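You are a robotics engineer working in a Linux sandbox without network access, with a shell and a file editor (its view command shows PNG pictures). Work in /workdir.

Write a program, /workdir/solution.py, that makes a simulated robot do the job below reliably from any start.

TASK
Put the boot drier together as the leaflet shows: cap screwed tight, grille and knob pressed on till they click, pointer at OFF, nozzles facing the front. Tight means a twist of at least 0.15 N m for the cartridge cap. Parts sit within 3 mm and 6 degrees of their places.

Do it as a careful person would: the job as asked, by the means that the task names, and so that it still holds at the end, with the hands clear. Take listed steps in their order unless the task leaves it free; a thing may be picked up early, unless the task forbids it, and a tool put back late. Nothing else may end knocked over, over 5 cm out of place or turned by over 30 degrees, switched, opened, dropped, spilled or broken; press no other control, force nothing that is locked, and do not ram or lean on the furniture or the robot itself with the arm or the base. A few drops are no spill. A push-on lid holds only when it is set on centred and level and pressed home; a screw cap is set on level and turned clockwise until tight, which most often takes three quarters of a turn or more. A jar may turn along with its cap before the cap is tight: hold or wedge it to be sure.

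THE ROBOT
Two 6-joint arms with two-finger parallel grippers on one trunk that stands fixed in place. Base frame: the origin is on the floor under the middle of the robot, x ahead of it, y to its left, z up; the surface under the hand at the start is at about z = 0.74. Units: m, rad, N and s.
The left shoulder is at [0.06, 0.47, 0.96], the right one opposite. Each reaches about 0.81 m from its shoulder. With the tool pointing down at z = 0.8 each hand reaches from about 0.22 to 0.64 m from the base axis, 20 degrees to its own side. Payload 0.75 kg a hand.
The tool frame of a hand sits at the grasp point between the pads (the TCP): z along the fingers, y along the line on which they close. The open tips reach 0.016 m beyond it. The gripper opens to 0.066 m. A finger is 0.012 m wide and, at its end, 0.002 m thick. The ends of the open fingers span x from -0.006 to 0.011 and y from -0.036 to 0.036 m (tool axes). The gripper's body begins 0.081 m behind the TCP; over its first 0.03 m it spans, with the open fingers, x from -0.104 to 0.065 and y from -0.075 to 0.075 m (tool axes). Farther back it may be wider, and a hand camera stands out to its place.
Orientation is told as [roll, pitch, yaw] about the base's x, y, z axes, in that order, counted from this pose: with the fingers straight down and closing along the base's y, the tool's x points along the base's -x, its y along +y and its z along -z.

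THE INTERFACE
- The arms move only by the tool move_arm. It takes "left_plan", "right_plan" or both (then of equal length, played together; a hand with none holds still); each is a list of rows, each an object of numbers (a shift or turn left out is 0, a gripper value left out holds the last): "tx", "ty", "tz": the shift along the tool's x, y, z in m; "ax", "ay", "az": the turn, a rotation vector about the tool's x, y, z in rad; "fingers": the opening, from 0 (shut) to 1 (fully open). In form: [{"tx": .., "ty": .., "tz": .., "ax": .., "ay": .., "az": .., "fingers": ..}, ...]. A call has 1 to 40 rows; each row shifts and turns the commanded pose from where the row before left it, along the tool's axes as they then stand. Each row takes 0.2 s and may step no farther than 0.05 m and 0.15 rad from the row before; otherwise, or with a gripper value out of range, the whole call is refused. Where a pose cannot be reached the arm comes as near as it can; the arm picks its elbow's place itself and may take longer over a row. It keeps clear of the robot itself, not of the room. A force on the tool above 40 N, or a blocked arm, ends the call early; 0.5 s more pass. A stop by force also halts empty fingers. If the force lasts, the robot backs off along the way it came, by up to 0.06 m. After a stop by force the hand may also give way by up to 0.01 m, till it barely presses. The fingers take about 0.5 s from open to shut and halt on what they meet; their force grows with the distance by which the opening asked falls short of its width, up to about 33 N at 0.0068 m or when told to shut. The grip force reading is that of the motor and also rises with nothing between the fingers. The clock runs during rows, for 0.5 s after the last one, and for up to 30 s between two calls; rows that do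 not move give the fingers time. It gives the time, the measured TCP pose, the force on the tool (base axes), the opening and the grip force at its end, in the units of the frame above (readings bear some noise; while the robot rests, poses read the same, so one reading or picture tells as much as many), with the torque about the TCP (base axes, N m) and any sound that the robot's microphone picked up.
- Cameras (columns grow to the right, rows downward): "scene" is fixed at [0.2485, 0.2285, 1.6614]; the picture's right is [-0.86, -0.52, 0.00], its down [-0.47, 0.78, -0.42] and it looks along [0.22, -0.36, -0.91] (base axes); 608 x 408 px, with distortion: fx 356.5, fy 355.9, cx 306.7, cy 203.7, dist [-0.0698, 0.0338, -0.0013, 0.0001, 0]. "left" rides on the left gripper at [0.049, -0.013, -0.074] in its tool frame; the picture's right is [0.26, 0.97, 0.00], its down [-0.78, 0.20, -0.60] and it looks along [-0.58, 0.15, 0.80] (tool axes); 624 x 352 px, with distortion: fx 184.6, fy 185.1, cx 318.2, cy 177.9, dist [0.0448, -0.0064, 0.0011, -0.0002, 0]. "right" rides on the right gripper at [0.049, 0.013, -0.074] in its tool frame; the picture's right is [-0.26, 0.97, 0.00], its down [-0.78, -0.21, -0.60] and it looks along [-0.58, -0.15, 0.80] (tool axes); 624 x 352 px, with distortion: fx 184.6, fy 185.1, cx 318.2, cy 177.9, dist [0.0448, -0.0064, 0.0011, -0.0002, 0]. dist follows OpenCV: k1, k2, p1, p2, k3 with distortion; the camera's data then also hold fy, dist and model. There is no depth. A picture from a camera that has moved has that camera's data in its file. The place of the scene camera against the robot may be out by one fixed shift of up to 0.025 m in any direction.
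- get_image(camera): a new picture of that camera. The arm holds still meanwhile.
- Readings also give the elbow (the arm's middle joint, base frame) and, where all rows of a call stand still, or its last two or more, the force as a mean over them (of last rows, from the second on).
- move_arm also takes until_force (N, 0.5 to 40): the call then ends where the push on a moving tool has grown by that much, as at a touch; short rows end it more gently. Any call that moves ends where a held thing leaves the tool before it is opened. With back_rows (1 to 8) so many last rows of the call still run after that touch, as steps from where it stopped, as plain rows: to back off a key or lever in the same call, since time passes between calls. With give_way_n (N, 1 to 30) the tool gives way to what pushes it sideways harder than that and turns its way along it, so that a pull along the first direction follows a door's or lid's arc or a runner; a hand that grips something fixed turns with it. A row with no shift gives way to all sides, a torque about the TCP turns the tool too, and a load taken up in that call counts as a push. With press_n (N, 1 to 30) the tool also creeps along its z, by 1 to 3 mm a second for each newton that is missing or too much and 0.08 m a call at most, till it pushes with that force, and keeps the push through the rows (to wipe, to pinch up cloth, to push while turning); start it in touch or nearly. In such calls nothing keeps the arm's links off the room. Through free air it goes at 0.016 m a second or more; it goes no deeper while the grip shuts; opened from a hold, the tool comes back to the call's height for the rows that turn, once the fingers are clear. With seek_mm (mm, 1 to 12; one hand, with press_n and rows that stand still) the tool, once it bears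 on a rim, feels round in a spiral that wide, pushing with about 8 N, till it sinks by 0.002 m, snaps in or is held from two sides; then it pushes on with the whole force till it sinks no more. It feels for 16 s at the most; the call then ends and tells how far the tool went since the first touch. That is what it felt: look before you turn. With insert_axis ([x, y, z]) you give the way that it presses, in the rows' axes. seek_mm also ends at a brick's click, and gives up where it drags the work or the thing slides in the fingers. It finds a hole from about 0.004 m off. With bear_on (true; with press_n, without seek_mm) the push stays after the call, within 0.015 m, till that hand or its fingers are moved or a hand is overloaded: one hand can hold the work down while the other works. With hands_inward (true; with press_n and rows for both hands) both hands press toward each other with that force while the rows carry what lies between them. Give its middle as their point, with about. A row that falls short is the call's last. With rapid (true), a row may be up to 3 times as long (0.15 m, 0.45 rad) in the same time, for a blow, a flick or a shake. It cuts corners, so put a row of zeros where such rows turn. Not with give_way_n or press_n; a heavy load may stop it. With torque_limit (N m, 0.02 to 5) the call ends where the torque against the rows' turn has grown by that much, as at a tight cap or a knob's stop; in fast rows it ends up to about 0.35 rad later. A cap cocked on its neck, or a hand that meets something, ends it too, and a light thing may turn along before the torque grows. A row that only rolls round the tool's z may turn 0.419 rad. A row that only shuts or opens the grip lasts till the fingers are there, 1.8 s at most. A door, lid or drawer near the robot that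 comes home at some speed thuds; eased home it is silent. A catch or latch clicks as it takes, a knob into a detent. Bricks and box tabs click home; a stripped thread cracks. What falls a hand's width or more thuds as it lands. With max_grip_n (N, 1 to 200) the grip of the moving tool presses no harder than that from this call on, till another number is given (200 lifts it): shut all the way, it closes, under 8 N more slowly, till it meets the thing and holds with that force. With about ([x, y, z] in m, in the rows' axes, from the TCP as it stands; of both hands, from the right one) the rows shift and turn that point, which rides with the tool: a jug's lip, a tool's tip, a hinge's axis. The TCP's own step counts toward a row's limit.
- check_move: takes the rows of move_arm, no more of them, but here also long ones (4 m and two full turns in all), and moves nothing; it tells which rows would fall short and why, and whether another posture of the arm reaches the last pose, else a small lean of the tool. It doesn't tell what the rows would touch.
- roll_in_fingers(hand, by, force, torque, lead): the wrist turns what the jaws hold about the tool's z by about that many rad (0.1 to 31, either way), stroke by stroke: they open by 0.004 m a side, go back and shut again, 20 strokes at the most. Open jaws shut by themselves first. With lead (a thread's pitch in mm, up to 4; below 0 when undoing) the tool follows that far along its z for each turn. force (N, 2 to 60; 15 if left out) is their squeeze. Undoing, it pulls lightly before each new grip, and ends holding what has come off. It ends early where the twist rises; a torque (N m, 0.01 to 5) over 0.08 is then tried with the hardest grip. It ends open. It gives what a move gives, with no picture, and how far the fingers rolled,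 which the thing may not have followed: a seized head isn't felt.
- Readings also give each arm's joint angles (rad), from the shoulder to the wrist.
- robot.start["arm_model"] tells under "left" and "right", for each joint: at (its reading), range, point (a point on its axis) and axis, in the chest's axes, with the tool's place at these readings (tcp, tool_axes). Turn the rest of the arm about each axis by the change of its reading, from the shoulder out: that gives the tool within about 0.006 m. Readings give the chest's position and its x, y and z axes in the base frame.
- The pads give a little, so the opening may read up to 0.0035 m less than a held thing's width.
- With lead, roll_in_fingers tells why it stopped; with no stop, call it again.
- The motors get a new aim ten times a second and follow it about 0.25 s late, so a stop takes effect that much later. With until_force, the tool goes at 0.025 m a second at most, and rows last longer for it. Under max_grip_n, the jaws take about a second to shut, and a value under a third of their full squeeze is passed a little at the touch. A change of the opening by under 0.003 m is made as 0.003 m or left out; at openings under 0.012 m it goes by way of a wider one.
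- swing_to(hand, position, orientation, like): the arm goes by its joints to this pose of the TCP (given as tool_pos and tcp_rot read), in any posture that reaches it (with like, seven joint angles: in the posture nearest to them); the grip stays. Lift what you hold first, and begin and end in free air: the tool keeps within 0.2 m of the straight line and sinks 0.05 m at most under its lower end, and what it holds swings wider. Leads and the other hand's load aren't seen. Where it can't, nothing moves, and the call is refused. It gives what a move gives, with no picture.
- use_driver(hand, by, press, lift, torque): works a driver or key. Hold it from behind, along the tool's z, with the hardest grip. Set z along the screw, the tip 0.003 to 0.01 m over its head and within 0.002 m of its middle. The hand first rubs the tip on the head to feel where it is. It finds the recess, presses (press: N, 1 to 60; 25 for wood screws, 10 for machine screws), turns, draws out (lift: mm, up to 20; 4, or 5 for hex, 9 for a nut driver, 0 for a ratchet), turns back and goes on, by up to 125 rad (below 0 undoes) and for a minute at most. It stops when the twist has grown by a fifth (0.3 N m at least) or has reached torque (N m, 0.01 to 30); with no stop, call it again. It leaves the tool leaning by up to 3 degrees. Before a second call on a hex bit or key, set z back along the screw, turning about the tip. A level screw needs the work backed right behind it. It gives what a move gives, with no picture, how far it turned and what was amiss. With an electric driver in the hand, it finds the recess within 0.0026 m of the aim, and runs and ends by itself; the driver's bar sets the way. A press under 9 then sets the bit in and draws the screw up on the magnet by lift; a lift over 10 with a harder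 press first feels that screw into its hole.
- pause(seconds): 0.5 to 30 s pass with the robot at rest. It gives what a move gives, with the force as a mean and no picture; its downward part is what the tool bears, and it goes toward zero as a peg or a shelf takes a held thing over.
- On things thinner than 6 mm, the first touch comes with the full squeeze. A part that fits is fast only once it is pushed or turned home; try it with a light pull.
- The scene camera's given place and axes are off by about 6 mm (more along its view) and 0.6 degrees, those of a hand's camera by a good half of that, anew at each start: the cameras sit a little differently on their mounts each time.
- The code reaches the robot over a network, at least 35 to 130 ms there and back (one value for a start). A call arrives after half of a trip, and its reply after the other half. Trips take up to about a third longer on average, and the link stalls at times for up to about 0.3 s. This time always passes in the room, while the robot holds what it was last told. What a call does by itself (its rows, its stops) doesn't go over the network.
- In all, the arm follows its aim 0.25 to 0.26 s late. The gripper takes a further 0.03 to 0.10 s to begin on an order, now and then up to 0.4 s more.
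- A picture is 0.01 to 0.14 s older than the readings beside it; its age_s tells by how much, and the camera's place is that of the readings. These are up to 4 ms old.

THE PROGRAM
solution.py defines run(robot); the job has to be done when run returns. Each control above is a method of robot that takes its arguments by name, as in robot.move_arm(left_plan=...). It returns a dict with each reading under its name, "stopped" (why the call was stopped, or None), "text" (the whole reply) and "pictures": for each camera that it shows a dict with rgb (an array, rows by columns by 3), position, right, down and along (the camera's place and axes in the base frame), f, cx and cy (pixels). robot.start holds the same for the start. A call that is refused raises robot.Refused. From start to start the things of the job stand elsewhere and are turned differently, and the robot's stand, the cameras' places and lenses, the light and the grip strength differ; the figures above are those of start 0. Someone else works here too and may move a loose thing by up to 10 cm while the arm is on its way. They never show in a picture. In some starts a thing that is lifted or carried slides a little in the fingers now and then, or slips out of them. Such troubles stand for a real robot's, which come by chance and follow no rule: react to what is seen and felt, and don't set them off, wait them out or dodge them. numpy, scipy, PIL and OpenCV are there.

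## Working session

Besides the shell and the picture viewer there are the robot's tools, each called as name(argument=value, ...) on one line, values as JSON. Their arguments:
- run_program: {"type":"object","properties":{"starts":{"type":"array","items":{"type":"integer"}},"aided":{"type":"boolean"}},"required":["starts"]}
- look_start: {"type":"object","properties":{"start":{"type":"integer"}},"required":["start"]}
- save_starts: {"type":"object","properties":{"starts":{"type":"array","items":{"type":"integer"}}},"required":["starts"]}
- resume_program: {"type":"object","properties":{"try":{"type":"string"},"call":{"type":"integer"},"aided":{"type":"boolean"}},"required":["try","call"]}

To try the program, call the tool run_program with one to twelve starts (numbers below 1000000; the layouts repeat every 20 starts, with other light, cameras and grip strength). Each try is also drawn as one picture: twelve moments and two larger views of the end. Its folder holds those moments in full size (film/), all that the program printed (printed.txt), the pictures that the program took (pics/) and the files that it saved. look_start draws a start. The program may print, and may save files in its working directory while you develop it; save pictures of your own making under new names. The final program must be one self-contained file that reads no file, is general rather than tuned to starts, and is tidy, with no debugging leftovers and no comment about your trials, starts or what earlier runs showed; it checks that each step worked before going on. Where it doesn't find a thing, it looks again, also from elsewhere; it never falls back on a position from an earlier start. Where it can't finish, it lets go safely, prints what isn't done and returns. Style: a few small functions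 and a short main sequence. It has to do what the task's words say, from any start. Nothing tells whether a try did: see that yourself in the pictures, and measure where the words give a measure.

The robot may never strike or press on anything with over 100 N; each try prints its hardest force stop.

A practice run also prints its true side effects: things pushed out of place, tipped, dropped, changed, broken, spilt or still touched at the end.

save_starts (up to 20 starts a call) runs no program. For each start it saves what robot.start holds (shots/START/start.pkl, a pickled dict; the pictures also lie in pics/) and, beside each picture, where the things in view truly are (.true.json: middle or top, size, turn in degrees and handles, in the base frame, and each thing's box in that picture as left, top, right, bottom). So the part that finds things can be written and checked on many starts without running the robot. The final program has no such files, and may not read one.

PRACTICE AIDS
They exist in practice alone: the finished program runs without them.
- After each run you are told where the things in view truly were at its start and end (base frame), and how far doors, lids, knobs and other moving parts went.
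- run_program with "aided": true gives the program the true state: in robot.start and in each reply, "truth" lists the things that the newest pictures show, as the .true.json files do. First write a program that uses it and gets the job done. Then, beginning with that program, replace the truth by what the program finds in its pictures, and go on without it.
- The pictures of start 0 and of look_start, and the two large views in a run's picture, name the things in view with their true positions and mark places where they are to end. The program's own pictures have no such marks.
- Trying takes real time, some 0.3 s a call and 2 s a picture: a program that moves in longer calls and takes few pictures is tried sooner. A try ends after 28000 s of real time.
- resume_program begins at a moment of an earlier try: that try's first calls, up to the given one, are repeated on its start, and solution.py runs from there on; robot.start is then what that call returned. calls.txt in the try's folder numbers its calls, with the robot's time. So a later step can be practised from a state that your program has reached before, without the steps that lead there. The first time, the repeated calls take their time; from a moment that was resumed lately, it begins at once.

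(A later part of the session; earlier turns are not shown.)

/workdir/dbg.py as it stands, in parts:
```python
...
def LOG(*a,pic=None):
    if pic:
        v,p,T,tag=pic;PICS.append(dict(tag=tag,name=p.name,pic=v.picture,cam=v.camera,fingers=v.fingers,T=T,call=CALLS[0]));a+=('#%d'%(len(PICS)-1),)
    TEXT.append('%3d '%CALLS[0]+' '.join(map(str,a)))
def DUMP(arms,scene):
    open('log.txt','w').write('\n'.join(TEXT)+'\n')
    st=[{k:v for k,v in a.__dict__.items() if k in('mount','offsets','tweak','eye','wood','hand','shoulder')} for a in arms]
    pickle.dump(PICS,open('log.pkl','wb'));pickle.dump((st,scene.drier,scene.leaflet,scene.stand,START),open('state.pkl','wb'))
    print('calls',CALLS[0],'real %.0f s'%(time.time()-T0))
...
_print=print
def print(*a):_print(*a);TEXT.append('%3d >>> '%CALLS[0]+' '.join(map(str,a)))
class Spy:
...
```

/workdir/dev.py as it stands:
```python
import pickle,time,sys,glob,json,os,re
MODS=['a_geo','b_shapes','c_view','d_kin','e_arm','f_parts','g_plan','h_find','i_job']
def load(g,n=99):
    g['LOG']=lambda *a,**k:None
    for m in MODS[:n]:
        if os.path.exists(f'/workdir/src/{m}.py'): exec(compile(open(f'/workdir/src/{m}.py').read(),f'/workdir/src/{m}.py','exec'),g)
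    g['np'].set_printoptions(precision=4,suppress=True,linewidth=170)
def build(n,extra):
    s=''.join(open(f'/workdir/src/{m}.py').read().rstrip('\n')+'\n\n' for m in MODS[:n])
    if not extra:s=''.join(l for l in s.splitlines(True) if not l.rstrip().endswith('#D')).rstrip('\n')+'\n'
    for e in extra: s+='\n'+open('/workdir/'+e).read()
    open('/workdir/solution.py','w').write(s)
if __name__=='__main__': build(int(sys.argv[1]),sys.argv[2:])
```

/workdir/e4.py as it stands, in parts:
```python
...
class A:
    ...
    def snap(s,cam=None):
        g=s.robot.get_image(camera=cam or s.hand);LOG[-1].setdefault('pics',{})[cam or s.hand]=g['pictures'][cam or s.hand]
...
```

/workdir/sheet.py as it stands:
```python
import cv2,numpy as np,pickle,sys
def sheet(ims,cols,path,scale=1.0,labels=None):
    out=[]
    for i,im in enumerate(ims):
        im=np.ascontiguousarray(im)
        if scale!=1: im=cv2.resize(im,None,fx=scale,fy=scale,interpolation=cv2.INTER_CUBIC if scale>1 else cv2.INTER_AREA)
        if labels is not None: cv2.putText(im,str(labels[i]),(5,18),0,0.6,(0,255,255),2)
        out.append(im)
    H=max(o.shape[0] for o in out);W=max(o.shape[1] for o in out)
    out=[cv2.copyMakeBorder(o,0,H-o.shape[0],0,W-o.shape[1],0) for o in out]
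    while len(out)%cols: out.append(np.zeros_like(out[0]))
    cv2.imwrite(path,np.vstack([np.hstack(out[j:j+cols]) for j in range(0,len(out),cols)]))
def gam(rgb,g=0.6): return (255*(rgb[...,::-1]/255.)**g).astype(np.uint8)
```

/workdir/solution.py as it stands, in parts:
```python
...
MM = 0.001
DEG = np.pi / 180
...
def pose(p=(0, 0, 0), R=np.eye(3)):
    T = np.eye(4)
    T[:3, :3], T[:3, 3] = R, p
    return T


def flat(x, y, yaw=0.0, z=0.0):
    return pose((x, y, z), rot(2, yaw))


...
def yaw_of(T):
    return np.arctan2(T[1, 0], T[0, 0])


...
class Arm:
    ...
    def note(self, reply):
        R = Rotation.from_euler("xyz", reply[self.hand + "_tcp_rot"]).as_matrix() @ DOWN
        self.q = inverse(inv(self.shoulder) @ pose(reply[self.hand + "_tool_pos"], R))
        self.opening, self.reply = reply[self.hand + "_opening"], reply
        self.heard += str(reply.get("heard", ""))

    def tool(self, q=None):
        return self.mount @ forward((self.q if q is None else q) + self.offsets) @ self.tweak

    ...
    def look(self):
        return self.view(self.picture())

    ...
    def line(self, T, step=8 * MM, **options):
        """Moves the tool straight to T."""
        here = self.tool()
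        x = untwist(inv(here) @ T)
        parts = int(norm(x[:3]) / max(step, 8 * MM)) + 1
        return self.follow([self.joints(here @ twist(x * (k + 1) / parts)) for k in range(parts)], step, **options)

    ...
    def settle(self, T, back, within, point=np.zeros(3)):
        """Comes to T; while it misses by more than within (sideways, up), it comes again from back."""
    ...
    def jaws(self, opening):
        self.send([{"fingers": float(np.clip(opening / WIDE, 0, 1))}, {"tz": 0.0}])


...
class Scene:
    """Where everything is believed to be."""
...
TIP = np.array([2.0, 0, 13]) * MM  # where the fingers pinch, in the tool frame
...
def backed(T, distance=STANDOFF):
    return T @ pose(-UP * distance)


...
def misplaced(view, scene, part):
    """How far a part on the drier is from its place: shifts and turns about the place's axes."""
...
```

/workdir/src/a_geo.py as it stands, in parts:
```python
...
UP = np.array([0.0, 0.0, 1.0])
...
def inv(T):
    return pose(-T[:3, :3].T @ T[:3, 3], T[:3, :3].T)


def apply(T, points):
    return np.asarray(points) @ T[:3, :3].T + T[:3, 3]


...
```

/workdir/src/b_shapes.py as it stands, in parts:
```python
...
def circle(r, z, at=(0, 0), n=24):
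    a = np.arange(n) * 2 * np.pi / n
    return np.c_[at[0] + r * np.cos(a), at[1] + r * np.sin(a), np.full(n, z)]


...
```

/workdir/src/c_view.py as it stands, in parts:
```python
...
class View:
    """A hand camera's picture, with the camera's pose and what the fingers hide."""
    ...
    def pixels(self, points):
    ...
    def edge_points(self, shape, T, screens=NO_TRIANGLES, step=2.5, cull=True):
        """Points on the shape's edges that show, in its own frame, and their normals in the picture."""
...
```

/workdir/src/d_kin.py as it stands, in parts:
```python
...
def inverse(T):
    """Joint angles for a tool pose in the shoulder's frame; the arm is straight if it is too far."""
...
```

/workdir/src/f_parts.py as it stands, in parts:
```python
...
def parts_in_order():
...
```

```bash
cd /workdir && cat src/g_plan.py src/h_find.py
```

```text
# ---------------------------------------------------------------- planning

TIP = np.array([2.0, 0, 13]) * MM  # where the fingers pinch, in the tool frame
LEANS = np.array([0, 8, -8, 15, -15, 22, -22, 28, -28, 35, -35, 42, 50]) * DEG  # positive: the camera's side is low
REACH = 0.582  # of the wrist from the shoulder, on the way
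STANDOFF = 70 * MM
STAND = np.array([0.187, 0.842])  # x and z within which the robot keeps its hands off its own stand
NO_POINTS = np.zeros((0, 3))


def cloud(*cuts):
    """Points on a solid that is given by its cuts (z, x0, x1, y0, y1), in mm."""
    points = []
    for a, b in zip(cuts, cuts[1:]):
        for z, x0, x1, y0, y1 in np.linspace(a, b, int(abs(b[0] - a[0]) / 12) + 2):
            layer = lattice(*(np.linspace(u, v, int((v - u) / 12) + 2) for u, v in ((x0, x1), (y0, y1))), [z])
            points.append(layer[np.isin(layer[:, 0], (x0, x1)) | np.isin(layer[:, 1], (y0, y1)) | (z == cuts[0][0])])
    return np.concatenate(points) * MM


FINGER = cloud((16.7, -2.5, 7, 0, 3), (-30, -19, 17, 5, 17.5), (-55, -28, 21, 7, 22), (-77, -20, 14, 7, 26))
BODY = np.concatenate([
    cloud((-77, -26, 13, -75, 75), (-106, -26, 13, -75, 75)),
    cloud((-94, -92, -80, -22, 22), (-118, -104, -26, -22, 22), (-140, -80, -60, -22, 22)),
    cloud((-71, 48, 58, -24, 24), (-84, 14, 66, -24, 24), (-96, 14, 58, -24, 24)),
    cloud((-115, -28, 22, -20, 20), (-150, -32, 32, -32, 32), (-215, -36, 36, -36, 36))])


def gaps(points, blocks):
    """Each point's distance to the nearest of the boxes."""
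    frames, halves = blocks
    middle = points.mean(0)
    near = norm(np.maximum(np.abs(frames[:, :3] @ np.r_[middle, 1]) - halves, 0)) < norm(points - middle).max() + 0.04
    beyond = np.abs(frames[near, :3, :3] @ points.T + frames[near, :3, 3:]) - halves[near, :, None]
    distance = np.sqrt((np.maximum(beyond, 0) ** 2).sum(1)) + np.minimum(beyond.max(1), 0)
    return distance.min(0, initial=0.04)


def room(arm, q, blocks, opening, load=NO_POINTS):
    """How far the hand with its forearm, and the fingers with their load, are from the boxes."""
    T, finger = arm.tool(q), FINGER + [0, opening / 2, 0]
    fingers = np.concatenate([finger, finger * [1, -1, 1]])
    forearm = np.linspace(apply(T, -UP * HAND), apply(arm.mount, elbow_at(q)), 10)
    stand = (apply(arm.shoulder @ forward(q), np.concatenate([fingers, BODY]))[:, ::2] - STAND).max(1).min()
    return (min(gaps(apply(T, BODY), blocks).min(), gaps(forearm, (blocks[0], blocks[1] + 0.035)).min()),
            min(gaps(apply(T, np.concatenate([fingers, load])), blocks).min(), stand))


def strain(q):
    """How awkward a posture is."""
    if q[2] < 0.6 or q[4] < 0.35 or abs(q[3]) > 1.4 or (q < LIMITS[0] + 0.08).any() or (q > LIMITS[1] - 0.08).any():
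        return np.inf
    return 0.6 * max(0.0, (0.95 - q[2]) / 0.35) ** 2 + max(0.0, 0.8 - q[4]) + 0.3 * max(0.0, abs(q[5]) - 2)


def backed(T, distance=STANDOFF):
    return T @ pose(-UP * distance)


def lifted(q, rise):
    """The posture with the hand higher, drawn in as far as the arm's reach needs."""
    T = forward(q)
    wrist = T[:3, 3] - HAND * T[:3, 2]
    z = min(wrist[2] + rise, 0.45)
    reach = np.clip(norm(wrist) - 0.1 * rise, REACH, REACH + 0.01)
    share = min(1.0, np.sqrt(reach ** 2 - z ** 2) / norm(wrist[:2]))
    return inverse(pose(np.r_[wrist[:2] * share, z] - wrist) @ T)


def route(arm, start, end, blocks, opening, load=NO_POINTS):
    """A path between two postures that keeps clear of the boxes, or None."""
    def corners(q):
        return apply(arm.tool(q), np.array([[0, 0, 0.015], [-0.1, 0, -0.1], [0.06, 0, -0.08]]))

    def clear(qa, qb):
        for q in between(qa, qb, 15 * MM, 0.1):
            needed = np.min([gap + 0.1 * norm(corners(q) - at).max() for gap, at in ends], 0).clip(None, 20 * MM)
            if q[4] < 0.2 or (room(arm, q, blocks, opening, load) < needed).any():
                return False
        return True

    def vias(q):
        found = [(0, q)]
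        for rise in (0.03, 0.06, 0.1, 0.15, 0.2, 0.25, 0.3):
            if clear(q, lifted(q, rise)):
                found.append((rise, lifted(q, rise)))
        return found

    ends = [(np.minimum(gap, 0.5 * gap) - 3 * MM, corners(q)) for q in (start, end)
            for gap in [np.array(room(arm, q, blocks, opening, load))]]
    if clear(start, end):
        return [end]
    pairs = sorted(itertools.product(vias(start), vias(end)), key=lambda pair: pair[0][0] + pair[1][0])
    for (_, up), (_, down) in pairs:
        if clear(up, down):
            return [up, down, end]
    for (_, up), (_, down) in pairs[::-1][:8]:
        middle = (up + down) / 2 * [1, 0, 0, 0, 0, 1] + [0, -0.4, 1.6, 0, 1.9, 0]
        if clear(up, middle) and clear(middle, down):
            return [up, middle, down, end]


class Grip:
    """A way to hold a part: the tool's pose in the part's frame."""

    def __init__(self, angle, width, height, aside, ahead, lean):
        self.width, self.lean, self.open = width, lean, min(width + 16 * MM, WIDE)
        self.pinch = flat(0, 0, angle * DEG) @ pose((aside, ahead, height))
        self.pose = self.pinch @ pose(R=rot(1, -lean) @ DOWN) @ pose(-TIP)
        self.cost = (lean / 0.55) ** 2 + (aside / 0.03) ** 2 + (width > 0.055) + 2 * (ahead != 0)
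        LOG and setattr(self, 'desc', 'angle %d w %.0f h %.0f aside %.0f ahead %.0f lean %.0f' % (angle, width / MM, height / MM, aside / MM, ahead / MM, lean / DEG))  #D


def grips_for(part):
    """All ways to hold the part, the plainest first."""
    itself = tuple(np.array([x]) for x in block(np.eye(4), part.size))
    grips = [Grip(angle + flip, width * MM, height * MM, most * share * MM, ahead * MM, lean)
             for angle, width, height, most, ahead in part.grips for flip in (0, 180)
             for share in ((0, 0.5, -0.5, 1, -1) if most else (0,)) for lean in LEANS]
    return sorted((grip for grip in grips if gaps(apply(grip.pose, BODY), itself).min() > 6 * MM),
                  key=lambda grip: grip.cost)


class Carry:
    """One move of a part: which arm, how it holds it, and the part's pose at the end."""

    def __init__(self, cost=np.inf, part=None, arm=None, grip=None, goal=None):
        self.cost, self.part, self.arm, self.grip, self.goal = cost, part, arm, grip, goal


class Planner:
    """Finds ways to move one part among the rest."""

    def __init__(self, arms, scene, part, *ignored):
        self.arms, self.scene, self.part = arms, scene, part
        self.blocks, self.grips, self.known = scene.blocks(part, *ignored), grips_for(part), {}

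    def rate(self, arm, T, opening, rise):
        """How awkward it is to take or leave the part with the tool at T."""
        key = arm.hand, opening, rise, np.rint(T * 1e5).astype(int).tobytes()
            postures = [arm.joints(P) for P in (T, backed(T), raised(T, rise), backed(T, STANDOFF / 2))]
            cost, tight = max(map(strain, postures)), 0
            for q in postures:
                if cost < np.inf:
                    body, fingers = room(arm, q, self.blocks, opening)
                    cost = cost if body > 5 * MM and fingers > -1 * MM else np.inf
                    tight = max(tight, 1 - body / 0.03, 0.7 - fingers / 0.008 if rise < 0.03 else 0)
            self.known[key] = cost + 2 * tight ** 2

    def taking(self, arm, grip, start):
        T = start @ grip.pose
        failures = sum(hand == arm.hand and np.abs(T - tried).max() < 0.1 for hand, tried in self.part.failed)
        return self.rate(arm, T, grip.open, 20 * MM) + failures

    def leaving(self, arm, grip, goal):
        """The cost of the best of the turns at which the part looks the same, and its pose."""
        if grip.lean and self.part.fastening == "screw" and goal[2, 3] > TOP / 2:
            return np.inf, goal
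        turns = [goal @ flat(0, 0, 2 * np.pi * k / self.part.turns) for k in range(self.part.turns)]
        return min(((self.rate(arm, T @ grip.pose, grip.width + 8 * MM, self.part.depth + 25 * MM), T)
                    for T in turns), key=lambda pair: pair[0])

    def passable(self, arm, grip, start, goal):
        ends = (raised(start, 20 * MM), raised(goal, self.part.depth + 25 * MM))
        return route(arm, *(arm.joints(T @ grip.pose) for T in ends), self.blocks,
                     grip.width, apply(inv(grip.pose), self.part.corners))

    def direct(self, start, goal, most=np.inf, choices=None):
        """The best single carry from start to goal that costs less than most."""
        best = Carry(most)
        for grip, arm in choices or itertools.product(self.grips, self.arms):
            cost = grip.cost + (self.taking(arm, grip, start) if grip.cost < best.cost else 0)
            if cost < best.cost:
                more, T = self.leaving(arm, grip, goal)
                if cost + more < best.cost and self.passable(arm, grip, start, T):
                    best = Carry(cost + more, self.part, arm, grip, T)
        return best if best.arm else Carry()

    def free_poses(self):
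        """Poses of the part on free places of the bench, the roomiest first."""
        points = lattice(span(0.28, 0.02), span(0.2, 0.02), [0.0])
        free = np.minimum(self.scene.elbow_room(points, self.part), -apply(inv(self.scene.leaflet), points)[:, 1])
        for _ in range(12):
            spot = points[free.argmax()]
            free[norm(points - spot) < 0.05] = 0
            for yaw in np.arange(0, 360 / self.part.turns, 22.5) * DEG:
                if gaps(apply(flat(*spot[:2], yaw, 0.02), self.part.corners), self.blocks).min() > 12 * MM:
                    yield flat(*spot[:2], yaw)

    def best_few(self, rate):
        rated = [(grip.cost + rate(arm, grip), k, arm) for k, grip in enumerate(self.grips) for arm in self.arms]
        return [(self.grips[k], arm) for cost, k, arm in sorted(rated, key=lambda r: r[0])[:16] if cost < np.inf]

    def stopover(self, goal, most=np.inf, away=np.full(3, 9.0)):
        """The first of two carries to the goal by way of a free place, if both cost less than most."""
        start, best = self.part.pose, Carry(most)
        firsts = self.best_few(lambda arm, grip: self.taking(arm, grip, start))
        seconds = self.best_few(lambda arm, grip: self.leaving(arm, grip, goal)[0])
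        for T in self.free_poses() if firsts and seconds else []:
            second = self.direct(T, goal, best.cost, seconds) if norm(T[:3, 3] - away) > 0.17 else Carry()
            first = self.direct(start, T, best.cost - second.cost, firsts) if second.arm else Carry()
            if first.arm:
                best = Carry(first.cost + second.cost, self.part, first.arm, first.grip, first.goal)
        return best if best.arm else Carry()


def next_carry(arms, scene, parts):
    """The best next move for one of these like parts: to its place, to a better start, or making room."""
    def cheapest(carries):
        return min(carries, key=lambda carry: carry.cost, default=Carry())

    places = [scene.drier @ part.place for part in parts]
    planners = [Planner(arms, scene, part) for part in parts]
    best = cheapest(planner.direct(planner.part.pose, place) for planner in planners for place in places)
    for planner, place in itertools.product(planners, places):
        if best.cost > 2.5:
            best = cheapest([best, planner.stopover(place, best.cost - 0.5)])
    for part, place in zip(parts, places):
        loose = [other for other in scene.others(part) if not other.fitted]
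        for other in sorted(loose, key=lambda other: norm(other.pose[:2, 3] - part.pose[:2, 3]))[:3]:
            if best.cost > 5:
                planner = Planner(arms, scene, part, other)
                eased = cheapest([planner.direct(part.pose, place)])
                eased = eased if eased.arm else planner.stopover(place)
                if eased.cost < best.cost - 2:
                    aside = Planner(arms, scene, other).stopover(scene.drier @ other.place, away=part.pose[:3, 3])
                    aside.cost = max(aside.cost / 2, eased.cost)
                    best = cheapest([best, aside])
    if not best.arm:
        raise Trouble("there is no way to get the " + parts[0].name + " to its place")
    return best

# ---------------------------------------------------------------- finding the drier

LOOSE = [20 * MM] * 3 + [0.1] * 3


def facing(x, y, yaw, lean, height=0.24):
    """A tool pose at that height from which the point x, y of the bench is in good view.

    At yaw 0 the camera looks to the back; angles are in degrees.
    """
    R = rot(2, (90 + yaw) * DEG) @ rot(1, -lean * DEG) @ DOWN
    return pose(np.array([x, y, 0]) + R[:, 2] * height / R[2, 2], R)


def search_drier(view, around, reach, turn):
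    """The drier's best fit within so much of a pose; None if it is not in view."""
    guesses = [around @ flat(0, 0, yaw) for yaw in span(turn, 4 * DEG)]
    shifts = lattice(span(reach, 5 * MM), span(reach, 5 * MM), span(15 * MM, 15 * MM))
    likely = likely_poses([view], BASE, guesses, shifts, keep=6, blur=2.5, cull=reach < 0.06)
    fit = best_fit(view, BASE, likely, LOOSE, reaches=(8, 6, 4, 3, 2, 2))
    return fit if fit.score > 0.5 and fit.count > 120 else None


def first_sight(arm):
    """Looks for the drier ahead of the robot, and moves the arm's frame onto it."""
    for x, y, turn in ((0.42, 0, 12), (0.34, 0, 12), (0.5, 0, 24), (0.42, 0.12, 44), (0.42, -0.12, 44)):
        ahead = flat(x, y, -90 * DEG)
        arm.follow([arm.joints(ahead @ facing(-0.13 * arm.side, -0.01, -10 * arm.side, 5, 0.33))])
        picture = arm.picture()
        fit = search_drier(arm.view(picture), ahead, 0.13, turn * DEG)
        if fit:
            camera = inv(fit.pose) @ arm.view(picture).camera
            arm.mount = inv(flat(*fit.pose[:2, 3], yaw_of(fit.pose))) @ arm.mount
            return picture, (arm.q, camera, fit.weight)
    raise Trouble("the drier's base is not to be seen")


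def tour(arm):
    """Calibrates the arm on the drier while it takes pictures of its side of the bench."""
    picture, sighting = first_sight(arm)
    shots, sightings = [(picture, arm.q)], [sighting]
    arm.calibrate(sightings)
    for x, y, yaw, lean in ((0.1, -0.1, 0, -5), (0.2, -0.05, 40, 0), (0.2, 0.03, 90, 5), (0.03, 0.13, 55, 18),
                            (0.18, 0.14, 0, 8), (0.15, 0.02, -60, -10)):
        T = facing(-x * arm.side, y, -yaw * arm.side, lean)
        q = lifted(arm.joints(T), 0)
        arm.follow([q])
        shots.append((arm.picture(), arm.q))
        view = arm.view(*shots[-1])
        fit = search_drier(view, np.eye(4), 0.04, 4 * DEG)
        if fit:
            sightings.append((arm.q, inv(fit.pose) @ view.camera, fit.weight))
            arm.calibrate(sightings)
    sightings = []
    for picture, q in shots:
        view = arm.view(picture, q)
        fit = Fit(view, BASE, np.eye(4), LOOSE, reaches=(5, 3, 2, 2))
        if fit.score > 0.6 and fit.count > 120:
            sightings.append((q, inv(fit.pose) @ view.camera, fit.weight))
    arm.calibrate(sightings)
    bench = lattice(span(0.3, 0.01), span(0.15, 0.01), [0])
    views = [arm.view(*shot) for shot in shots]
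    arm.wood = np.median(np.concatenate([view.lookup(view.hue(), bench[view.sees(bench, DECK)]) for view in views]), 0)
    return [arm.view(*shot) for shot in shots]


# ---------------------------------------------------------------- finding the parts

CELL = 4 * MM
LAYER = 10 * MM
AREA = span(0.4, CELL), np.arange(-0.24, 0.3, CELL)


def best_views(views, shape, T, screens, count):
    """The views that show most of the shape at T."""
    points = apply(T, shape.a[::max(1, len(shape.a) // 40)])
    worth = [view.sees(points, screens).mean() / norm(points.mean(0) - view.camera[:3, 3]) for view in views]
    return [views[k] for k in np.argsort(worth)[::-1][:count] if worth[k] > 0]


def agreement(views, shape, T, slack, screens):
    """How well the shape at T fits the views, from 0 to 1, and its pose by all of them."""
    fits = [Fit(view, shape, T, slack, screens, reaches=(3, 2, 2)) for view in views]
    worth = np.array([fit.score * fit.count for fit in fits])
    step = worth @ [untwist(inv(T) @ fit.pose) for fit in fits] / (worth.sum() + 1e-9) if fits else np.zeros(6)
    return worth.sum() / (sum(fit.count for fit in fits) + 8), T @ twist(step)


def find_leaflet(views, scene):
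    """The leaflet's pose; without a good fit, it is taken to stand right behind the drier."""
    screens, middle = scene.screens(), flat(0, 0.19)
    views = best_views(views, LEAFLET, middle, screens, 6)
    likely = likely_poses(views, LEAFLET, [middle @ flat(0, 0, yaw) for yaw in span(9 * DEG, 3 * DEG)],
                          lattice(span(0.2, 8 * MM), span(0.08, 6 * MM), [0]), screens, blur=3, cull=False)
    score, T = max((agreement(views, LEAFLET, T, [6 * MM, 6 * MM, MM, 0.003, 0.003, 0.03], screens) for T in likely),
                   key=lambda pair: pair[0])
    LOG('leaflet %.2f' % score, T[:2, 3] * 1000)  #D
    return T if score > 0.36 else flat(0, 0.13)


def colour_space(views, scene):
    """For every cell above the bench, how grey, green and orange it looks from all sides."""
    cells = lattice(*AREA, np.arange(17) * LAYER).astype(np.float32)
    total, count = 0, 0.3
    for view in views:
        behind = view.shows(apply(inv(view.camera), apply(scene.drier, DECK)))
        vivid = view.colour_maps().max(2, initial=0, where=[False, True, True])
        weight = view.clear() * np.maximum(1 - behind, vivid)
        seen = view.lookup(np.dstack([view.colour_maps() * weight[..., None], weight]), cells)
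        total, count = total + seen[:, :3], count + seen[:, 3:]
    return (total / count).reshape(len(AREA[0]), len(AREA[1]), -1, 3)


def coloured_like(space, part, rest):
    """For every place on the bench: how well the part, resting so, matches the colours, and at which turn."""
    body, ways = apply(rest, part.shape.samples(48)), circle(1, 0, n=16)
    half = np.abs(body).max(0) + 12 * MM
    rim = np.clip(ways * half * 1.25, -half, half)
    points, weights = np.r_[body, rim], np.r_[np.full(len(body), 0.6 / len(body)), np.full(len(rim), -0.4 / len(rim))]
    padded = np.pad(space[..., part.colour], [(40, 40), (40, 40), (0, 0)])
    yaws, (nx, ny) = np.arange(0, 2 * np.pi / min(part.turns, 2), 6 * MM / half[:2].max()), space.shape[:2]
    merit = np.zeros((len(yaws), nx, ny), np.float32)
    for layer, yaw in zip(merit, yaws):
        for (i, j, k), weight in zip(np.rint(points @ rot(2, yaw).T / [CELL, CELL, LAYER]).astype(int), weights):
            layer += weight * padded[40 + i:40 + i + nx, 40 + j:40 + j + ny, np.clip(k, 0, space.shape[2] - 1)]
    return merit.max(0).ravel(), yaws[merit.argmax(0)].ravel()


def find_part(views, space, scene, part):
    """The likeliest pose of the part on a free piece of the bench, and how sure that is."""
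    places, screens, rest = lattice(*AREA, [0]), scene.screens(part), np.eye(4)
    merit, yaws = coloured_like(space, part, rest)
    merit[scene.elbow_room(places, part) < part.size.min() / 2 - 4 * MM] = -1
    best = 0, None
    for _ in range(8):
        k = merit.argmax()
        if 0.4 + merit[k] > max(0.5, best[0] + 0.35):
            guess = flat(*places[k, :2], yaws[k]) @ rest
            near = best_views(views, part.shape, guess, screens, 4)
            turns = span(4 * DEG, 2 * DEG) if part.size[0] > 0.2 else np.arange(0, 360 / part.turns, 12) * DEG
            likely = likely_poses(near, part.shape, [guess @ flat(0, 0, turn) for turn in turns],
                                  lattice(*[span(12 * MM, 2 * MM)] * 2, [0]), screens, keep=2)
            for T in likely:
                score, T = agreement(near, part.shape, T, [2 * MM, 2 * MM, MM, 0.005, 0.005, 0.1], screens)
                score *= min(1, 0.4 + merit[k]) * (1 if abs(T[0, 3]) < 0.34 else 0.7)
                best = max(best, (score, T), key=lambda pair: pair[0])
        merit[norm(places - places[k]) < 25 * MM] = -1
    return best


def find_missing(views, scene):
    """Looks in the views for all parts whose place is not known, the large ones first."""
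    space = colour_space(views, scene)
    for part in sorted(scene.parts, key=lambda part: -part.size.prod()):
        if part.pose is None:
            score, T = find_part(views, space, scene, part)
            LOG('  find', part.name, '%.2f' % score, T is not None and np.r_[T[:3, 3] * 1000, yaw_of(T) / DEG])  #D
            if score > 0.47:
                part.pose, part.lost_at = T, None
```

```bash
cd /workdir && grep -v -E "^ *[0-9]+ +(at|sight|settle|held|drier) " runs/017_start52/log.txt | head -150
```

```text
 32 leaflet 0.60 [ 46.7 196.1]
 32   find air duct 0.75 [294.6 136.4  -0.2 154.2]
 32   find air duct 0.73 [-126.7  124.1    0.4  158.6]
 32   find shoe nozzle 0.71 [197.2  72.8  -0.1  29.1]
 32   find shoe nozzle 0.68 [-218.7  122.3   -0.1  -33.2]
 32   find brace 0.76 [  35.  -146.9    0.2    1.8]
 32   find drip catcher 0.67 [233.7 -46.2  -0.4 171.3]
 32   find grille 0.95 [-257.6  -41.1   -0.2  102.4]
 32   find cap 0.83 [-183.6    9.8   -0.2  125.4]
 32   find filter 0.77 [-187.6 -152.6   -0.3  174.6]
 32   find cartridge 0.82 [-119.2 -139.1    0.1  138.3]
 32   find knob 0.82 [ 219.6 -139.6   -0.1  -66.6]
 32 filter left angle 90 w 56 h 14 aside 0 ahead 0 lean 15 cost 1.6 to [ 0.  40.1 50.5  0. ] call 32
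 43    shut 54.8 of 56.0
 53    dip [-0.7  0.6 -5.3] [0.4, -2.6, 3.3]
 54    lower 0.2 [1.0, 0.6, 6.8]
 57    after 0.74 189 [-0.2 -1.3 -0.3 -0.1 -0.1  0. ] other 0.83 188 [-1.8 -0.7 -1.1  0.2 -1.7 -0.7] #6
 57 grille left angle 0 w 51 h 8 aside 0 ahead 0 lean 0 cost 0.4 to [ 0.  40.1 60.   0. ] call 57
 68    shut 50.0 of 51.0
 75    dip [ 0.5  0.7 -5.1] [-1.0, 0.3, 4.3]
 76    press 18 4.1 [-3.9, 1.7, 17.7] 
 77       [move_arm] heard: snap
 77    press 30 0.3 [-10.6, 9.6, 33.6] snap
 78       [move_arm] stopped in row 1 (left hand): the force on the tool passed its limit at 40 N (the readings are from after the stop); the commanded pose is now the measured one
 80    after 0.94 428 [ 0.2 -0.3  0.9  0.3  0.1 -0.1] other 0.94 428 [ 0.2 -0.2  1.   0.6  0.2 -0.1] #13
 80 cartridge left angle 285 w 25 h 44 aside 0 ahead 0 lean -8 cost 0.1 to [-97. -40.  30.   0.] call 80
 91    shut 23.7 of 25.0
 98    dip [ 0.2 -0.5 -6. ] [-0.5, 0.3, 2.0]
 99    lower 0.2 [-0.4, -1.3, 9.7]
102    after 0.89 44 [-0.  -0.1  0.2  0.  -0.1 -0.5] other 0.91 45 [ 0.1 -0.1  1.2 -0.2 -0.4 -0.3] #20
102 cap left angle 30 w 42 h 17 aside 0 ahead 0 lean 0 cost 0.1 to [-97.  -40.   60.5   0. ] call 102
113    shut 40.0 of 42.0
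120    dip [-0.5 -0.2 -4.3] [-0.2, 1.1, 11.6]
121       [roll_in_fingers] fingers rolled: 4.974 / strokes: 5
121    roll [ 1.   3.9 -5. ] 4.974
122       [roll_in_fingers] fingers rolled: 7.173 / strokes: 5 / stopped: the twist at the wrist rose to the torque asked for
122    roll [-3.6  2.5 -6. ] 7.173
125    after 0.92 100 [ 0.   0.2 -0.3  0.4  0.5  1.6] other 0.93 100 [ 0.   0.3 -0.5  0.8  0.7  2.2] #27
125 drip catcher right angle 0 w 50 h 13 aside 0 ahead 0 lean -8 cost 0.3 to [  0.  -40.   53.5   0. ] call 125
137    shut 48.8 of 50.0
145    dip [ 0.3 -0.3 -4.2] [-3.7, -8.0, 4.3]
146    lower 1.5 [-8.8, -14.0, 6.3]
147    lower 1.6 [-0.2, 0.3, 12.2]
150    after 0.84 326 [-0.4 -0.3 -0.   0.2  0.5  0.1] other 0.82 400 [-0.1  0.7  1.1  4.1  0.7  0. ] #34
150 knob right angle 345 w 30 h 10 aside 0 ahead 0 lean 8 cost 0.5 to [ 97.  -43.3  61.    0. ] call 150
162    shut 30.7 of 30.0
173    dip [ 0.8 -0.3 -7.8] [3.0, 3.4, 4.2]
174    press 18 0.4 [-0.8, -0.6, 20.5] 
175       [move_arm] heard: snap
175    press 30 -5.8 [-6.0, -11.5, 33.8] snap
178    after 0.87 136 [ 0.1 -0.3  0.1 -0.1  0.3 -1.5] other 0.87 138 [ 0.1 -0.5 -0.1 -0.4  0.5 -1.6] #41
178 air duct left angle 0 w 28 h 140 aside 0 ahead 0 lean 0 cost 0.0 to [-80.   40.1  34.    0. ] call 178
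190    shut 27.0 of 27.5
201    dip [-0.1 -0.  -4.9] [2.4, -2.8, 3.1]
202    lower 0.9 [2.1, -2.2, 13.3]
203    lower 0.8 [8.1, -7.7, 8.3]
206    after 0.81 264 [ 0.1 -0.4  0.1 -0.6  0.1 -0.1] other 0.80 263 [-0.  -0.8 -0.1 -0.7  0.1 -0.2] #48
206 air duct right angle 0 w 36 h 110 aside 0 ahead 0 lean 8 cost 0.2 to [ 80.   40.1  34.  180. ] call 206
218    shut 35.2 of 36.0
229    dip [ 0.9  0.2 -2.7] [-1.0, -1.1, 0.9]
230    lower 0.0 [4.4, 4.9, 9.6]
233    after 0.73 271 [-0.  -0.2 -0.2 -0.1  0.2 -0. ] other 0.74 271 [-0.2 -0.3 -0.2 -0.1  0.2  0. ] #55
233 brace left angle 270 w 5 h 7 aside 0 ahead 104 lean 8 cost 3.4 to [-280.   20.    0.   90.] call 233
245    shut 4.1 of 5.0
250    lower 1.5 [0.3, -1.5, 10.7]
251    lower 1.5 [-1.6, -1.7, 14.2]
254 brace left angle 0 w 22 h 7 aside 0 ahead 0 lean -8 cost 0.3 to [  0.   40.1 159.  180. ] call 254
265    shut 20.7 of 21.5
276    dip [ 0.2 -0.  -2.6] [1.7, -1.5, 3.2]
277    lower 0.7 [2.3, -1.1, 8.4]
280    after 0.68 338 [ 1.2  0.6  0.8 -0.3  0.3  0.3] other 0.65 385 [ 0.9  0.7  2.1  0.1 -1.3  0.2] #68
280 shoe nozzle left angle 90 w 50 h 12 aside 0 ahead 0 lean 0 cost 0.0 to [-80.   40.1 172.    0. ] call 280
291    shut 48.8 of 49.5
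298    dip [ 0.1  0.  -5.7] [-1.0, -0.8, 2.7]
299    lower 0.9 [4.5, -3.6, 12.7]
300    lower 0.8 [-1.7, 3.1, 12.9]
303    after 0.68 251 [-0.4 -1.   1.8  0.  -0.1  0.6] other 0.70 247 [-0.4 -0.9  0.9 -0.1 -0.7  0.8] #75
303 shoe nozzle right angle 90 w 50 h 12 aside 0 ahead 0 lean 15 cost 0.7 to [ 79.3  41.3 172.   -0.4] call 303
315    shut 48.8 of 49.5
326    dip [ 0.9 -0.1 -3.9] [11.5, 17.0, 3.4]
327    lower 1.3 [3.2, 2.1, 4.0]
328    lower 0.6 [-5.7, -10.6, -0.2]
331    after 0.82 227 [ 0.1 -0.3 -0.2 -0.1  0.4  0.1] other 0.83 226 [ 0.1 -0.2 -0.4 -0.2  0.4  0.1] #82
```

```bash
cd /workdir && ls runs/017_start44 runs/017_start44/film | head -40; sed -n 116,130p runs/017_start44/calls.txt | cut -c1-400; cat runs/017_start44/printed.txt; ls runs
```

```text
runs/017_start44:
calls.txt
film
film.png
log.pkl
log.txt
pics
printed.txt
solution.py
state.pkl

runs/017_start44/film:
00_0s.png
01_28s.png
02_55s.png
03_87s.png
04_113s.png
05_147s.png
06_196s.png
07_320s.png
08_414s.png
09_511s.png
10_638s.png
11_751s.png
116 219.1 s get_image
117 221.2 s move_arm
118 221.4 s get_image
119 223.9 s move_arm
120 226.0 s move_arm
121 227.6 s move_arm
122 291.6 s roll_in_fingers
123 319.6 s roll_in_fingers
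124 346.7 s roll_in_fingers
125 371.7 s roll_in_fingers
126 373.0 s move_arm
127 375.6 s move_arm
128 375.8 s get_image
129 384.1 s move_arm
130 385.2 s move_arm
calls 325 real 687 s
The boot drier is put together.
002_start1
003_start0
004_start0
005_start0
006_start21
006_start22
006_start27
007_start20
008_start20
009_start20
010_start20
010_start21
011_start32
012_start32
013_start32
014_start32
015_start23
015_start30
016_start40
016_start41
016_start42
016_start43
016_start44
016_start45
016_start46
016_start47
016_start48
016_start49
017_start44
017_start52
```

```bash
cd /workdir && cat > t22.py <<'E'
from dev import *
load(globals(),9)
for run in ('017_start44','017_start52'):
    P=pickle.load(open(f'runs/{run}/log.pkl','rb'));st,drier,leaf,stand,_=pickle.load(open(f'runs/{run}/state.pkl','rb'))
    s=st[0]
    for k in (25,26,27):
        p=P[k];T=p['cam']@inv(s['eye'])
        q=inverse(inv(s['mount'])@T@inv(s['tweak']))-s['offsets']
        print(run,k,p['name'],p['tag'],q,T[:3,3], s['offsets'])
    print(s['mount'],stand[:3,3])
E
python3 t22.py; python3 -c "
import pickle
s=pickle.load(open('/workdir/shots/0/start.pkl','rb'))
print(s['arm_model']['left']['range'])
"
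```

```text
017_start44 25 cap held [-0.8357  0.5208  1.4274 -0.0147  1.2063  0.2006] [-0.0977 -0.0373  0.1425] [ 0.     -0.0043  0.0093  0.0167 -0.0269  0.0078]
017_start44 26 cap held [-0.8358  0.5592  1.4338 -0.0098  1.1749  0.2019] [-0.0976 -0.0362  0.1223] [ 0.     -0.0043  0.0093  0.0167 -0.0269  0.0078]
017_start44 27 cap after [-0.8739  0.5638  1.4002  0.0261  1.2237  3.0564] [-0.0892 -0.0446  0.1295] [ 0.     -0.0043  0.0093  0.0167 -0.0269  0.0078]
[[ 0.0046 -1.     -0.0009 -0.4549]
 [ 1.      0.0046  0.0004 -0.358 ]
 [-0.0004 -0.0009  1.      0.223 ]
 [ 0.      0.      0.      1.    ]] [ 0.0144 -0.2534  0.    ]
017_start52 25 cap held [-0.8935  0.3225  1.7778  0.0925  1.0248  0.1189] [-0.0978 -0.0345  0.1387] [ 0.     -0.0011 -0.0041 -0.0635  0.0221  0.0235]
017_start52 26 cap held [-0.8933  0.3523  1.7939  0.0666  0.9894  0.1424] [-0.096  -0.0388  0.1223] [ 0.     -0.0011 -0.0041 -0.0635  0.0221  0.0235]
017_start52 27 cap after [-0.885   0.3158  1.7138  0.0646  1.1294  1.1182] [-0.0957 -0.0345  0.1585] [ 0.     -0.0011 -0.0041 -0.0635  0.0221  0.0235]
[[-0.017  -0.9998 -0.0055 -0.4105]
 [ 0.9999 -0.017   0.0006 -0.3015]
 [-0.0007 -0.0054  1.      0.2207]
 [ 0.      0.      0.      1.    ]] [ 0.0613 -0.1949  0.    ]
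[[-3.05433, 3.05433], [-1.81514, 1.22173], [0.0, 0.0], [0.03491, 3.10669], [-3.05433, 3.05433], [-1.8326, 2.19911], [-3.05433, 3.05433]]
```

View /workdir/runs/017_start44/film.png

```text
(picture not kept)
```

```bash
cd /workdir && cat e11.py | head -60; grep -n "drier moved" -B3 -A3 runs/017_start52/log.txt
```

```text
import pickle
KEY={'filter':'pleated air filter','grille':'filter grille','cartridge':'scent cartridge','cap':'cartridge cap','drip catcher':'drip catcher','knob':'timer knob','air duct':'air duct','brace':'duct brace','shoe nozzle':'shoe nozzle'}
class Spy:
    def __init__(s,r):s.r=r;s.start=r.start;s.Refused=r.Refused;t=r.start.get('truth');s.truth=list(t.get('things',[]) if isinstance(t,dict) else t or [])
    def __getattr__(s,n):
        def f(**kw):
            r=getattr(s.r,n)(**kw)
            if n=='get_image':
                t=r.get('truth') or [];s.truth+=t.get('things',[]) if isinstance(t,dict) else t
            return r
        return f
REST=lambda arm:np.array([-0.25*arm.side,-0.55,1.75,0,1.85,-0.25*arm.side])
def run(robot):
    robot=Spy(robot);arms=[Arm(robot,h) for h in('left','right')];V=[];scene=Scene();LOG=[]
    for a in arms:park(a)
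    for a in arms:vs=tour(a);park(a);V+=[(a.hand,v.picture,v.camera,v.fingers) for v in vs]
    pickle.dump((V,robot.truth),open('survey.pkl','wb'))
    T=list({(t['name'],tuple(t['centre'])):t for t in robot.truth if 'centre' in t}.values());b=[t for t in T if t['name']=='boot drier base'][0];B=flat(*b['centre'][:2],b['yaw']*DEG);used=[]
    P=lambda t:inv(B)@flat(*t['centre'][:2],t['yaw']*DEG)
    for p in scene.parts:
        c=sorted([t for t in T if t['name']==KEY[p.name] and t not in used],key=lambda t:-t['centre'][1])[0];used.append(c);p.pose=P(c)@flat(0,0.0033*(p.name=='shoe nozzle'))
    lf=[t for t in T if t['name']=='leaflet'];scene.leaflet=P(lf[0])@flat(0,-0.0825);scene.surveyed=True
    for arm in arms:
        for i,p in enumerate(scene.parts):
            if (p.pose[0,3]<0)!=(arm.hand=='left'):continue
            c=p.pose[:3,3]+UP*p.size[2]*0.6;n=0
            for yaw in (0,60,120,180,-120,-60):
                for lean,d in ((25,0.05),(10,0.05),(0,0.07),(25,0.1),(0,0.12),(-15,0.12)):
                    R=rot(2,(90+yaw)*DEG)@rot(1,-lean*DEG)@DOWN;Tt=pose(c-R[:,2]*(d+p.size[2]*0.4)+R[:,0]*0.01,R);q=arm.joints(Tt)
                    if strain(q)==np.inf:continue
                    bl=scene.blocks()
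                    if min(room(arm,q,bl,WIDE))<0.015:continue
                    path=route(arm,arm.q,q,bl,WIDE)
                    if not path:continue
                    arm.follow(path);v=arm.look();LOG.append(dict(i=i,name=p.name,pic=v.picture,cam=v.camera,fingers=v.fingers,T=p.pose,sc=scene.screens(p)));break
        arm.follow(route(arm,arm.q,REST(arm),scene.blocks(),WIDE))
    pickle.dump((LOG,robot.truth),open('close.pkl','wb'))
247-294    drier 0.52 1039 [-0.9  0.   0.5  0.8 -0.3 -0.6]
248-296    held 0.65 444 [ 0.4 -0.2  0.3 -0.2 -0.6 -0.1] slid 0.59 431 [ 1.2 -0.5 -1.6 -0.1  0.3 -0.1] #74
249-296    drier 0.49 1061 [ 0.1 -0.3  0.8  1.2  0.2 -0.4]
250:296    drier moved? 0.71 1011 [-1.   1.7  1.5 -0.3  0.2 -0.4]
251-297     settle [ 0.2 -0.   1.6]
252-298    dip [ 0.1  0.  -5.7] [-1.0, -0.8, 2.7]
253-299    lower 0.9 [4.5, -3.6, 12.7]
```

```bash
cd /workdir && cat t13.py; cat > t23.py <<'E'
from dev import *
load(globals(),9)
run=sys.argv[1];ks=list(map(int,sys.argv[2].split(',')));R=int(sys.argv[3]) if len(sys.argv)>3 else 45
P=pickle.load(open(f'runs/{run}/log.pkl','rb'));S={p.name:p for p in parts_in_order()};out=[]
for k in ks:
    p=P[k];v=View(p['pic'],p['cam'],p['fingers']);part=S[p['name']]
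    c=v.pixels(apply(p['T'],UP*part.size[2]/2)[None])[0];z=300/(2*R)
    M=np.array([[z,0,150-z*c[0]],[0,z,150-z*c[1]]]);im=cv2.warpAffine(np.asarray(p['pic']['rgb']),M,(300,300),flags=cv2.INTER_CUBIC);o=im.copy()
    pts,_=v.edge_points(part.shape,p['T'],step=1.5)
    for u in v.pixels(apply(p['T'],pts)):cv2.circle(o,tuple(np.rint(M@np.r_[u,1]).astype(int).tolist()),1,(0,255,255),-1)
    cv2.putText(o,'%d %s'%(k,p['tag']),(4,16),0,0.5,(255,255,0));out.append(np.vstack([im,o]))
cv2.imwrite('v/a.png',np.hstack(out)[...,::-1])
E
python3 t23.py 017_start44 39,40,41,42 40
```

```text
from dev import *; load(globals(),7)
from sheet import sheet
SH={p.name:p.shape for p in parts_in_order()}
def crop(v,shape,T,z=None,draw=True,size=420,sc=NO_TRIANGLES,gamma=0.8):
    uv=v.pixels(apply(T,np.r_[shape.a,shape.b]));lo,hi=uv.min(0).clip(0,v.size),uv.max(0).clip(0,v.size);c=(lo+hi)/2;h=max((hi-lo).max()/2+8,16);z=size/(2*h)
    M=np.array([[z,0,size/2-z*c[0]],[0,z,size/2-z*c[1]]]);im=cv2.warpAffine((255*(v.rgb/255)**gamma).astype(np.uint8),M,(size,size),flags=cv2.INTER_CUBIC)
    if draw:
        p,n=v.edge_points(shape,T,sc,step=2)
        for q in (v.pixels(apply(T,p))-c)*z+size/2:cv2.circle(im,tuple(np.rint(q).astype(int).tolist()),1,(255,0,255),-1)
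    return im
def grid(ims,n,path):
    while len(ims)%n:ims.append(ims[0]*0)
    cv2.imwrite(path,np.vstack([np.hstack(ims[k:k+n]) for k in range(0,len(ims),n)])[...,::-1])
if __name__=='__main__':
    L=pickle.load(open(sys.argv[1]+'/log.pkl','rb'));ims=[[],[]]
    for e in [e for e in L if e['name']==sys.argv[2]][:int(sys.argv[3])]:
        if len(sys.argv)>4 and e['tag'] not in sys.argv[4:]:continue
        v=View(e['pic'],e['cam'],e['fingers'])
        for d in(0,1):ims[d].append(crop(v,SH[e['name']],e['T'],draw=d,size=330))
    grid(ims[0]+ims[1],len(ims[0]),'v/a.png')
```

View /workdir/v/a.png

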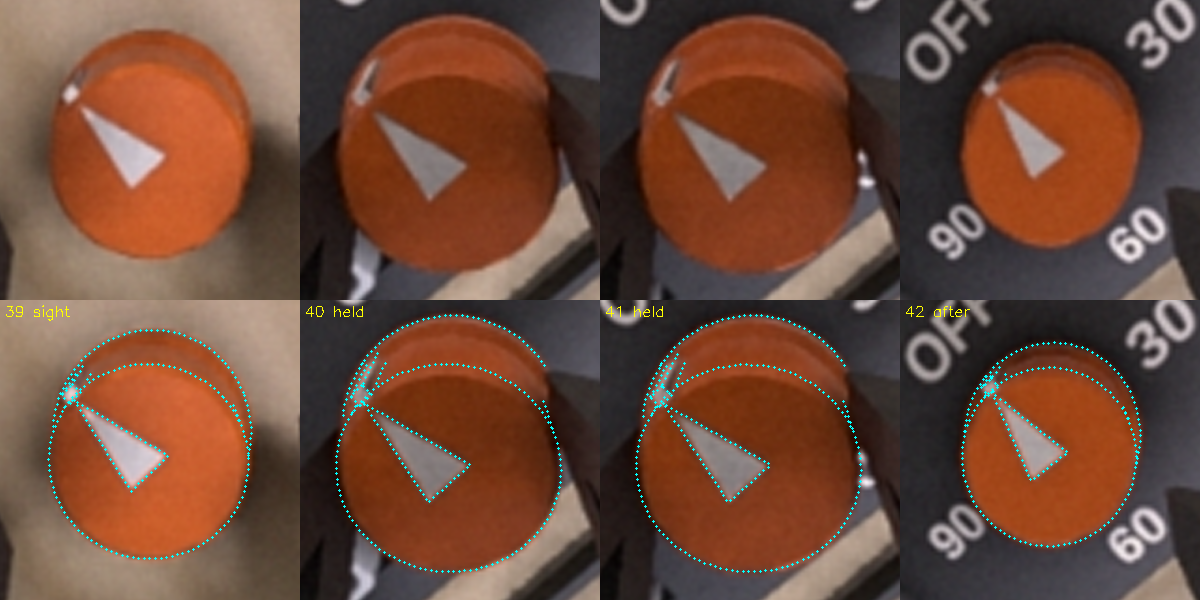

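```bash
cd /workdir && cat > x0.py <<'E'
def revive(robot,S):
    arms=[]
    for s in S['arms']:
        a=object.__new__(Arm);a.robot=robot;a.part=None;a.held=None;a.width=0;a.heard='';a.way=np.zeros(6);a.lead=np.zeros(6);a.aim=None
        a.__dict__.update(s);a.side=1 if a.hand=='left' else -1;a.note(robot.start)
        if a.aim is None:a.aim=a.q
        arms.append(a)
    scene=Scene();scene.__dict__.update(S['scene'])
    for p,d in zip(scene.parts,S['parts']):p.__dict__.update(d)
    for a in arms:
        if a.part is not None:a.part=scene.parts[a.part]
    return arms,scene
E
cat > x1.py <<'E'
def run(robot):
    robot=Spy(robot);arms,scene=revive(robot,STATE)
    try:
        for p in scene.parts[:5]:p.pose=scene.drier@p.place;p.fitted=True
        part=scene.parts[5];part.pose=scene.drier@part.place;arm=arms[1]
        misplaced(arm.look(),scene,part)
        T=backed(arm.tool(),-70*MM);c=apply(T,TIP);T=pose(part.pose[:3,3]+UP*0.012-c)@T
        arm.jaws(0.046);arm.settle(T,backed(T,0.01),(0.001,0.002),TIP);arm.jaws(0);LOG(arm.opening,arm.reply['right_torque'])
        for k in range(3):
            T=part.pose@flat(0,0,2*DEG*(k+1))@inv(part.pose)@T if k==0 else part.pose@flat(0,0,2*DEG)@inv(part.pose)@T
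            arm.line(T);LOG('turn',yaw_of(arm.tool())/DEG,arm.reply['right_torque'],arm.reply['right_wrist_force'])
            misplaced(arm.look(),scene,part)
        arm.jaws(0.046);arm.line(backed(arm.tool()));misplaced(arm.look(),scene,part)
    finally:DUMP(arms,scene);_print('\n'.join(TEXT))
E
cat > res.py <<'E'
# python3 res.py RUN CALL script  -> solution.py that resumes
from dev import *
import base64,zlib
run,call,script=sys.argv[1],int(sys.argv[2]),sys.argv[3]
if os.path.exists(f'runs/{run}/snap.pkl'):S=pickle.load(open(f'runs/{run}/snap.pkl','rb'))[call]
else:
    st,drier,leaf,stand,_=pickle.load(open(f'runs/{run}/state.pkl','rb'));S=dict(arms=st,scene=dict(leaflet=leaf,stand=stand),parts=[])
build(9,['dbg.py','x0.py',script])
open('solution.py','a').write('\nimport base64\nSTATE=pickle.loads(base64.b64decode(%r))\n'%base64.b64encode(pickle.dumps(S)))
E
python3 res.py 017_start44 190 x1.py
```

```text
(no output)
```

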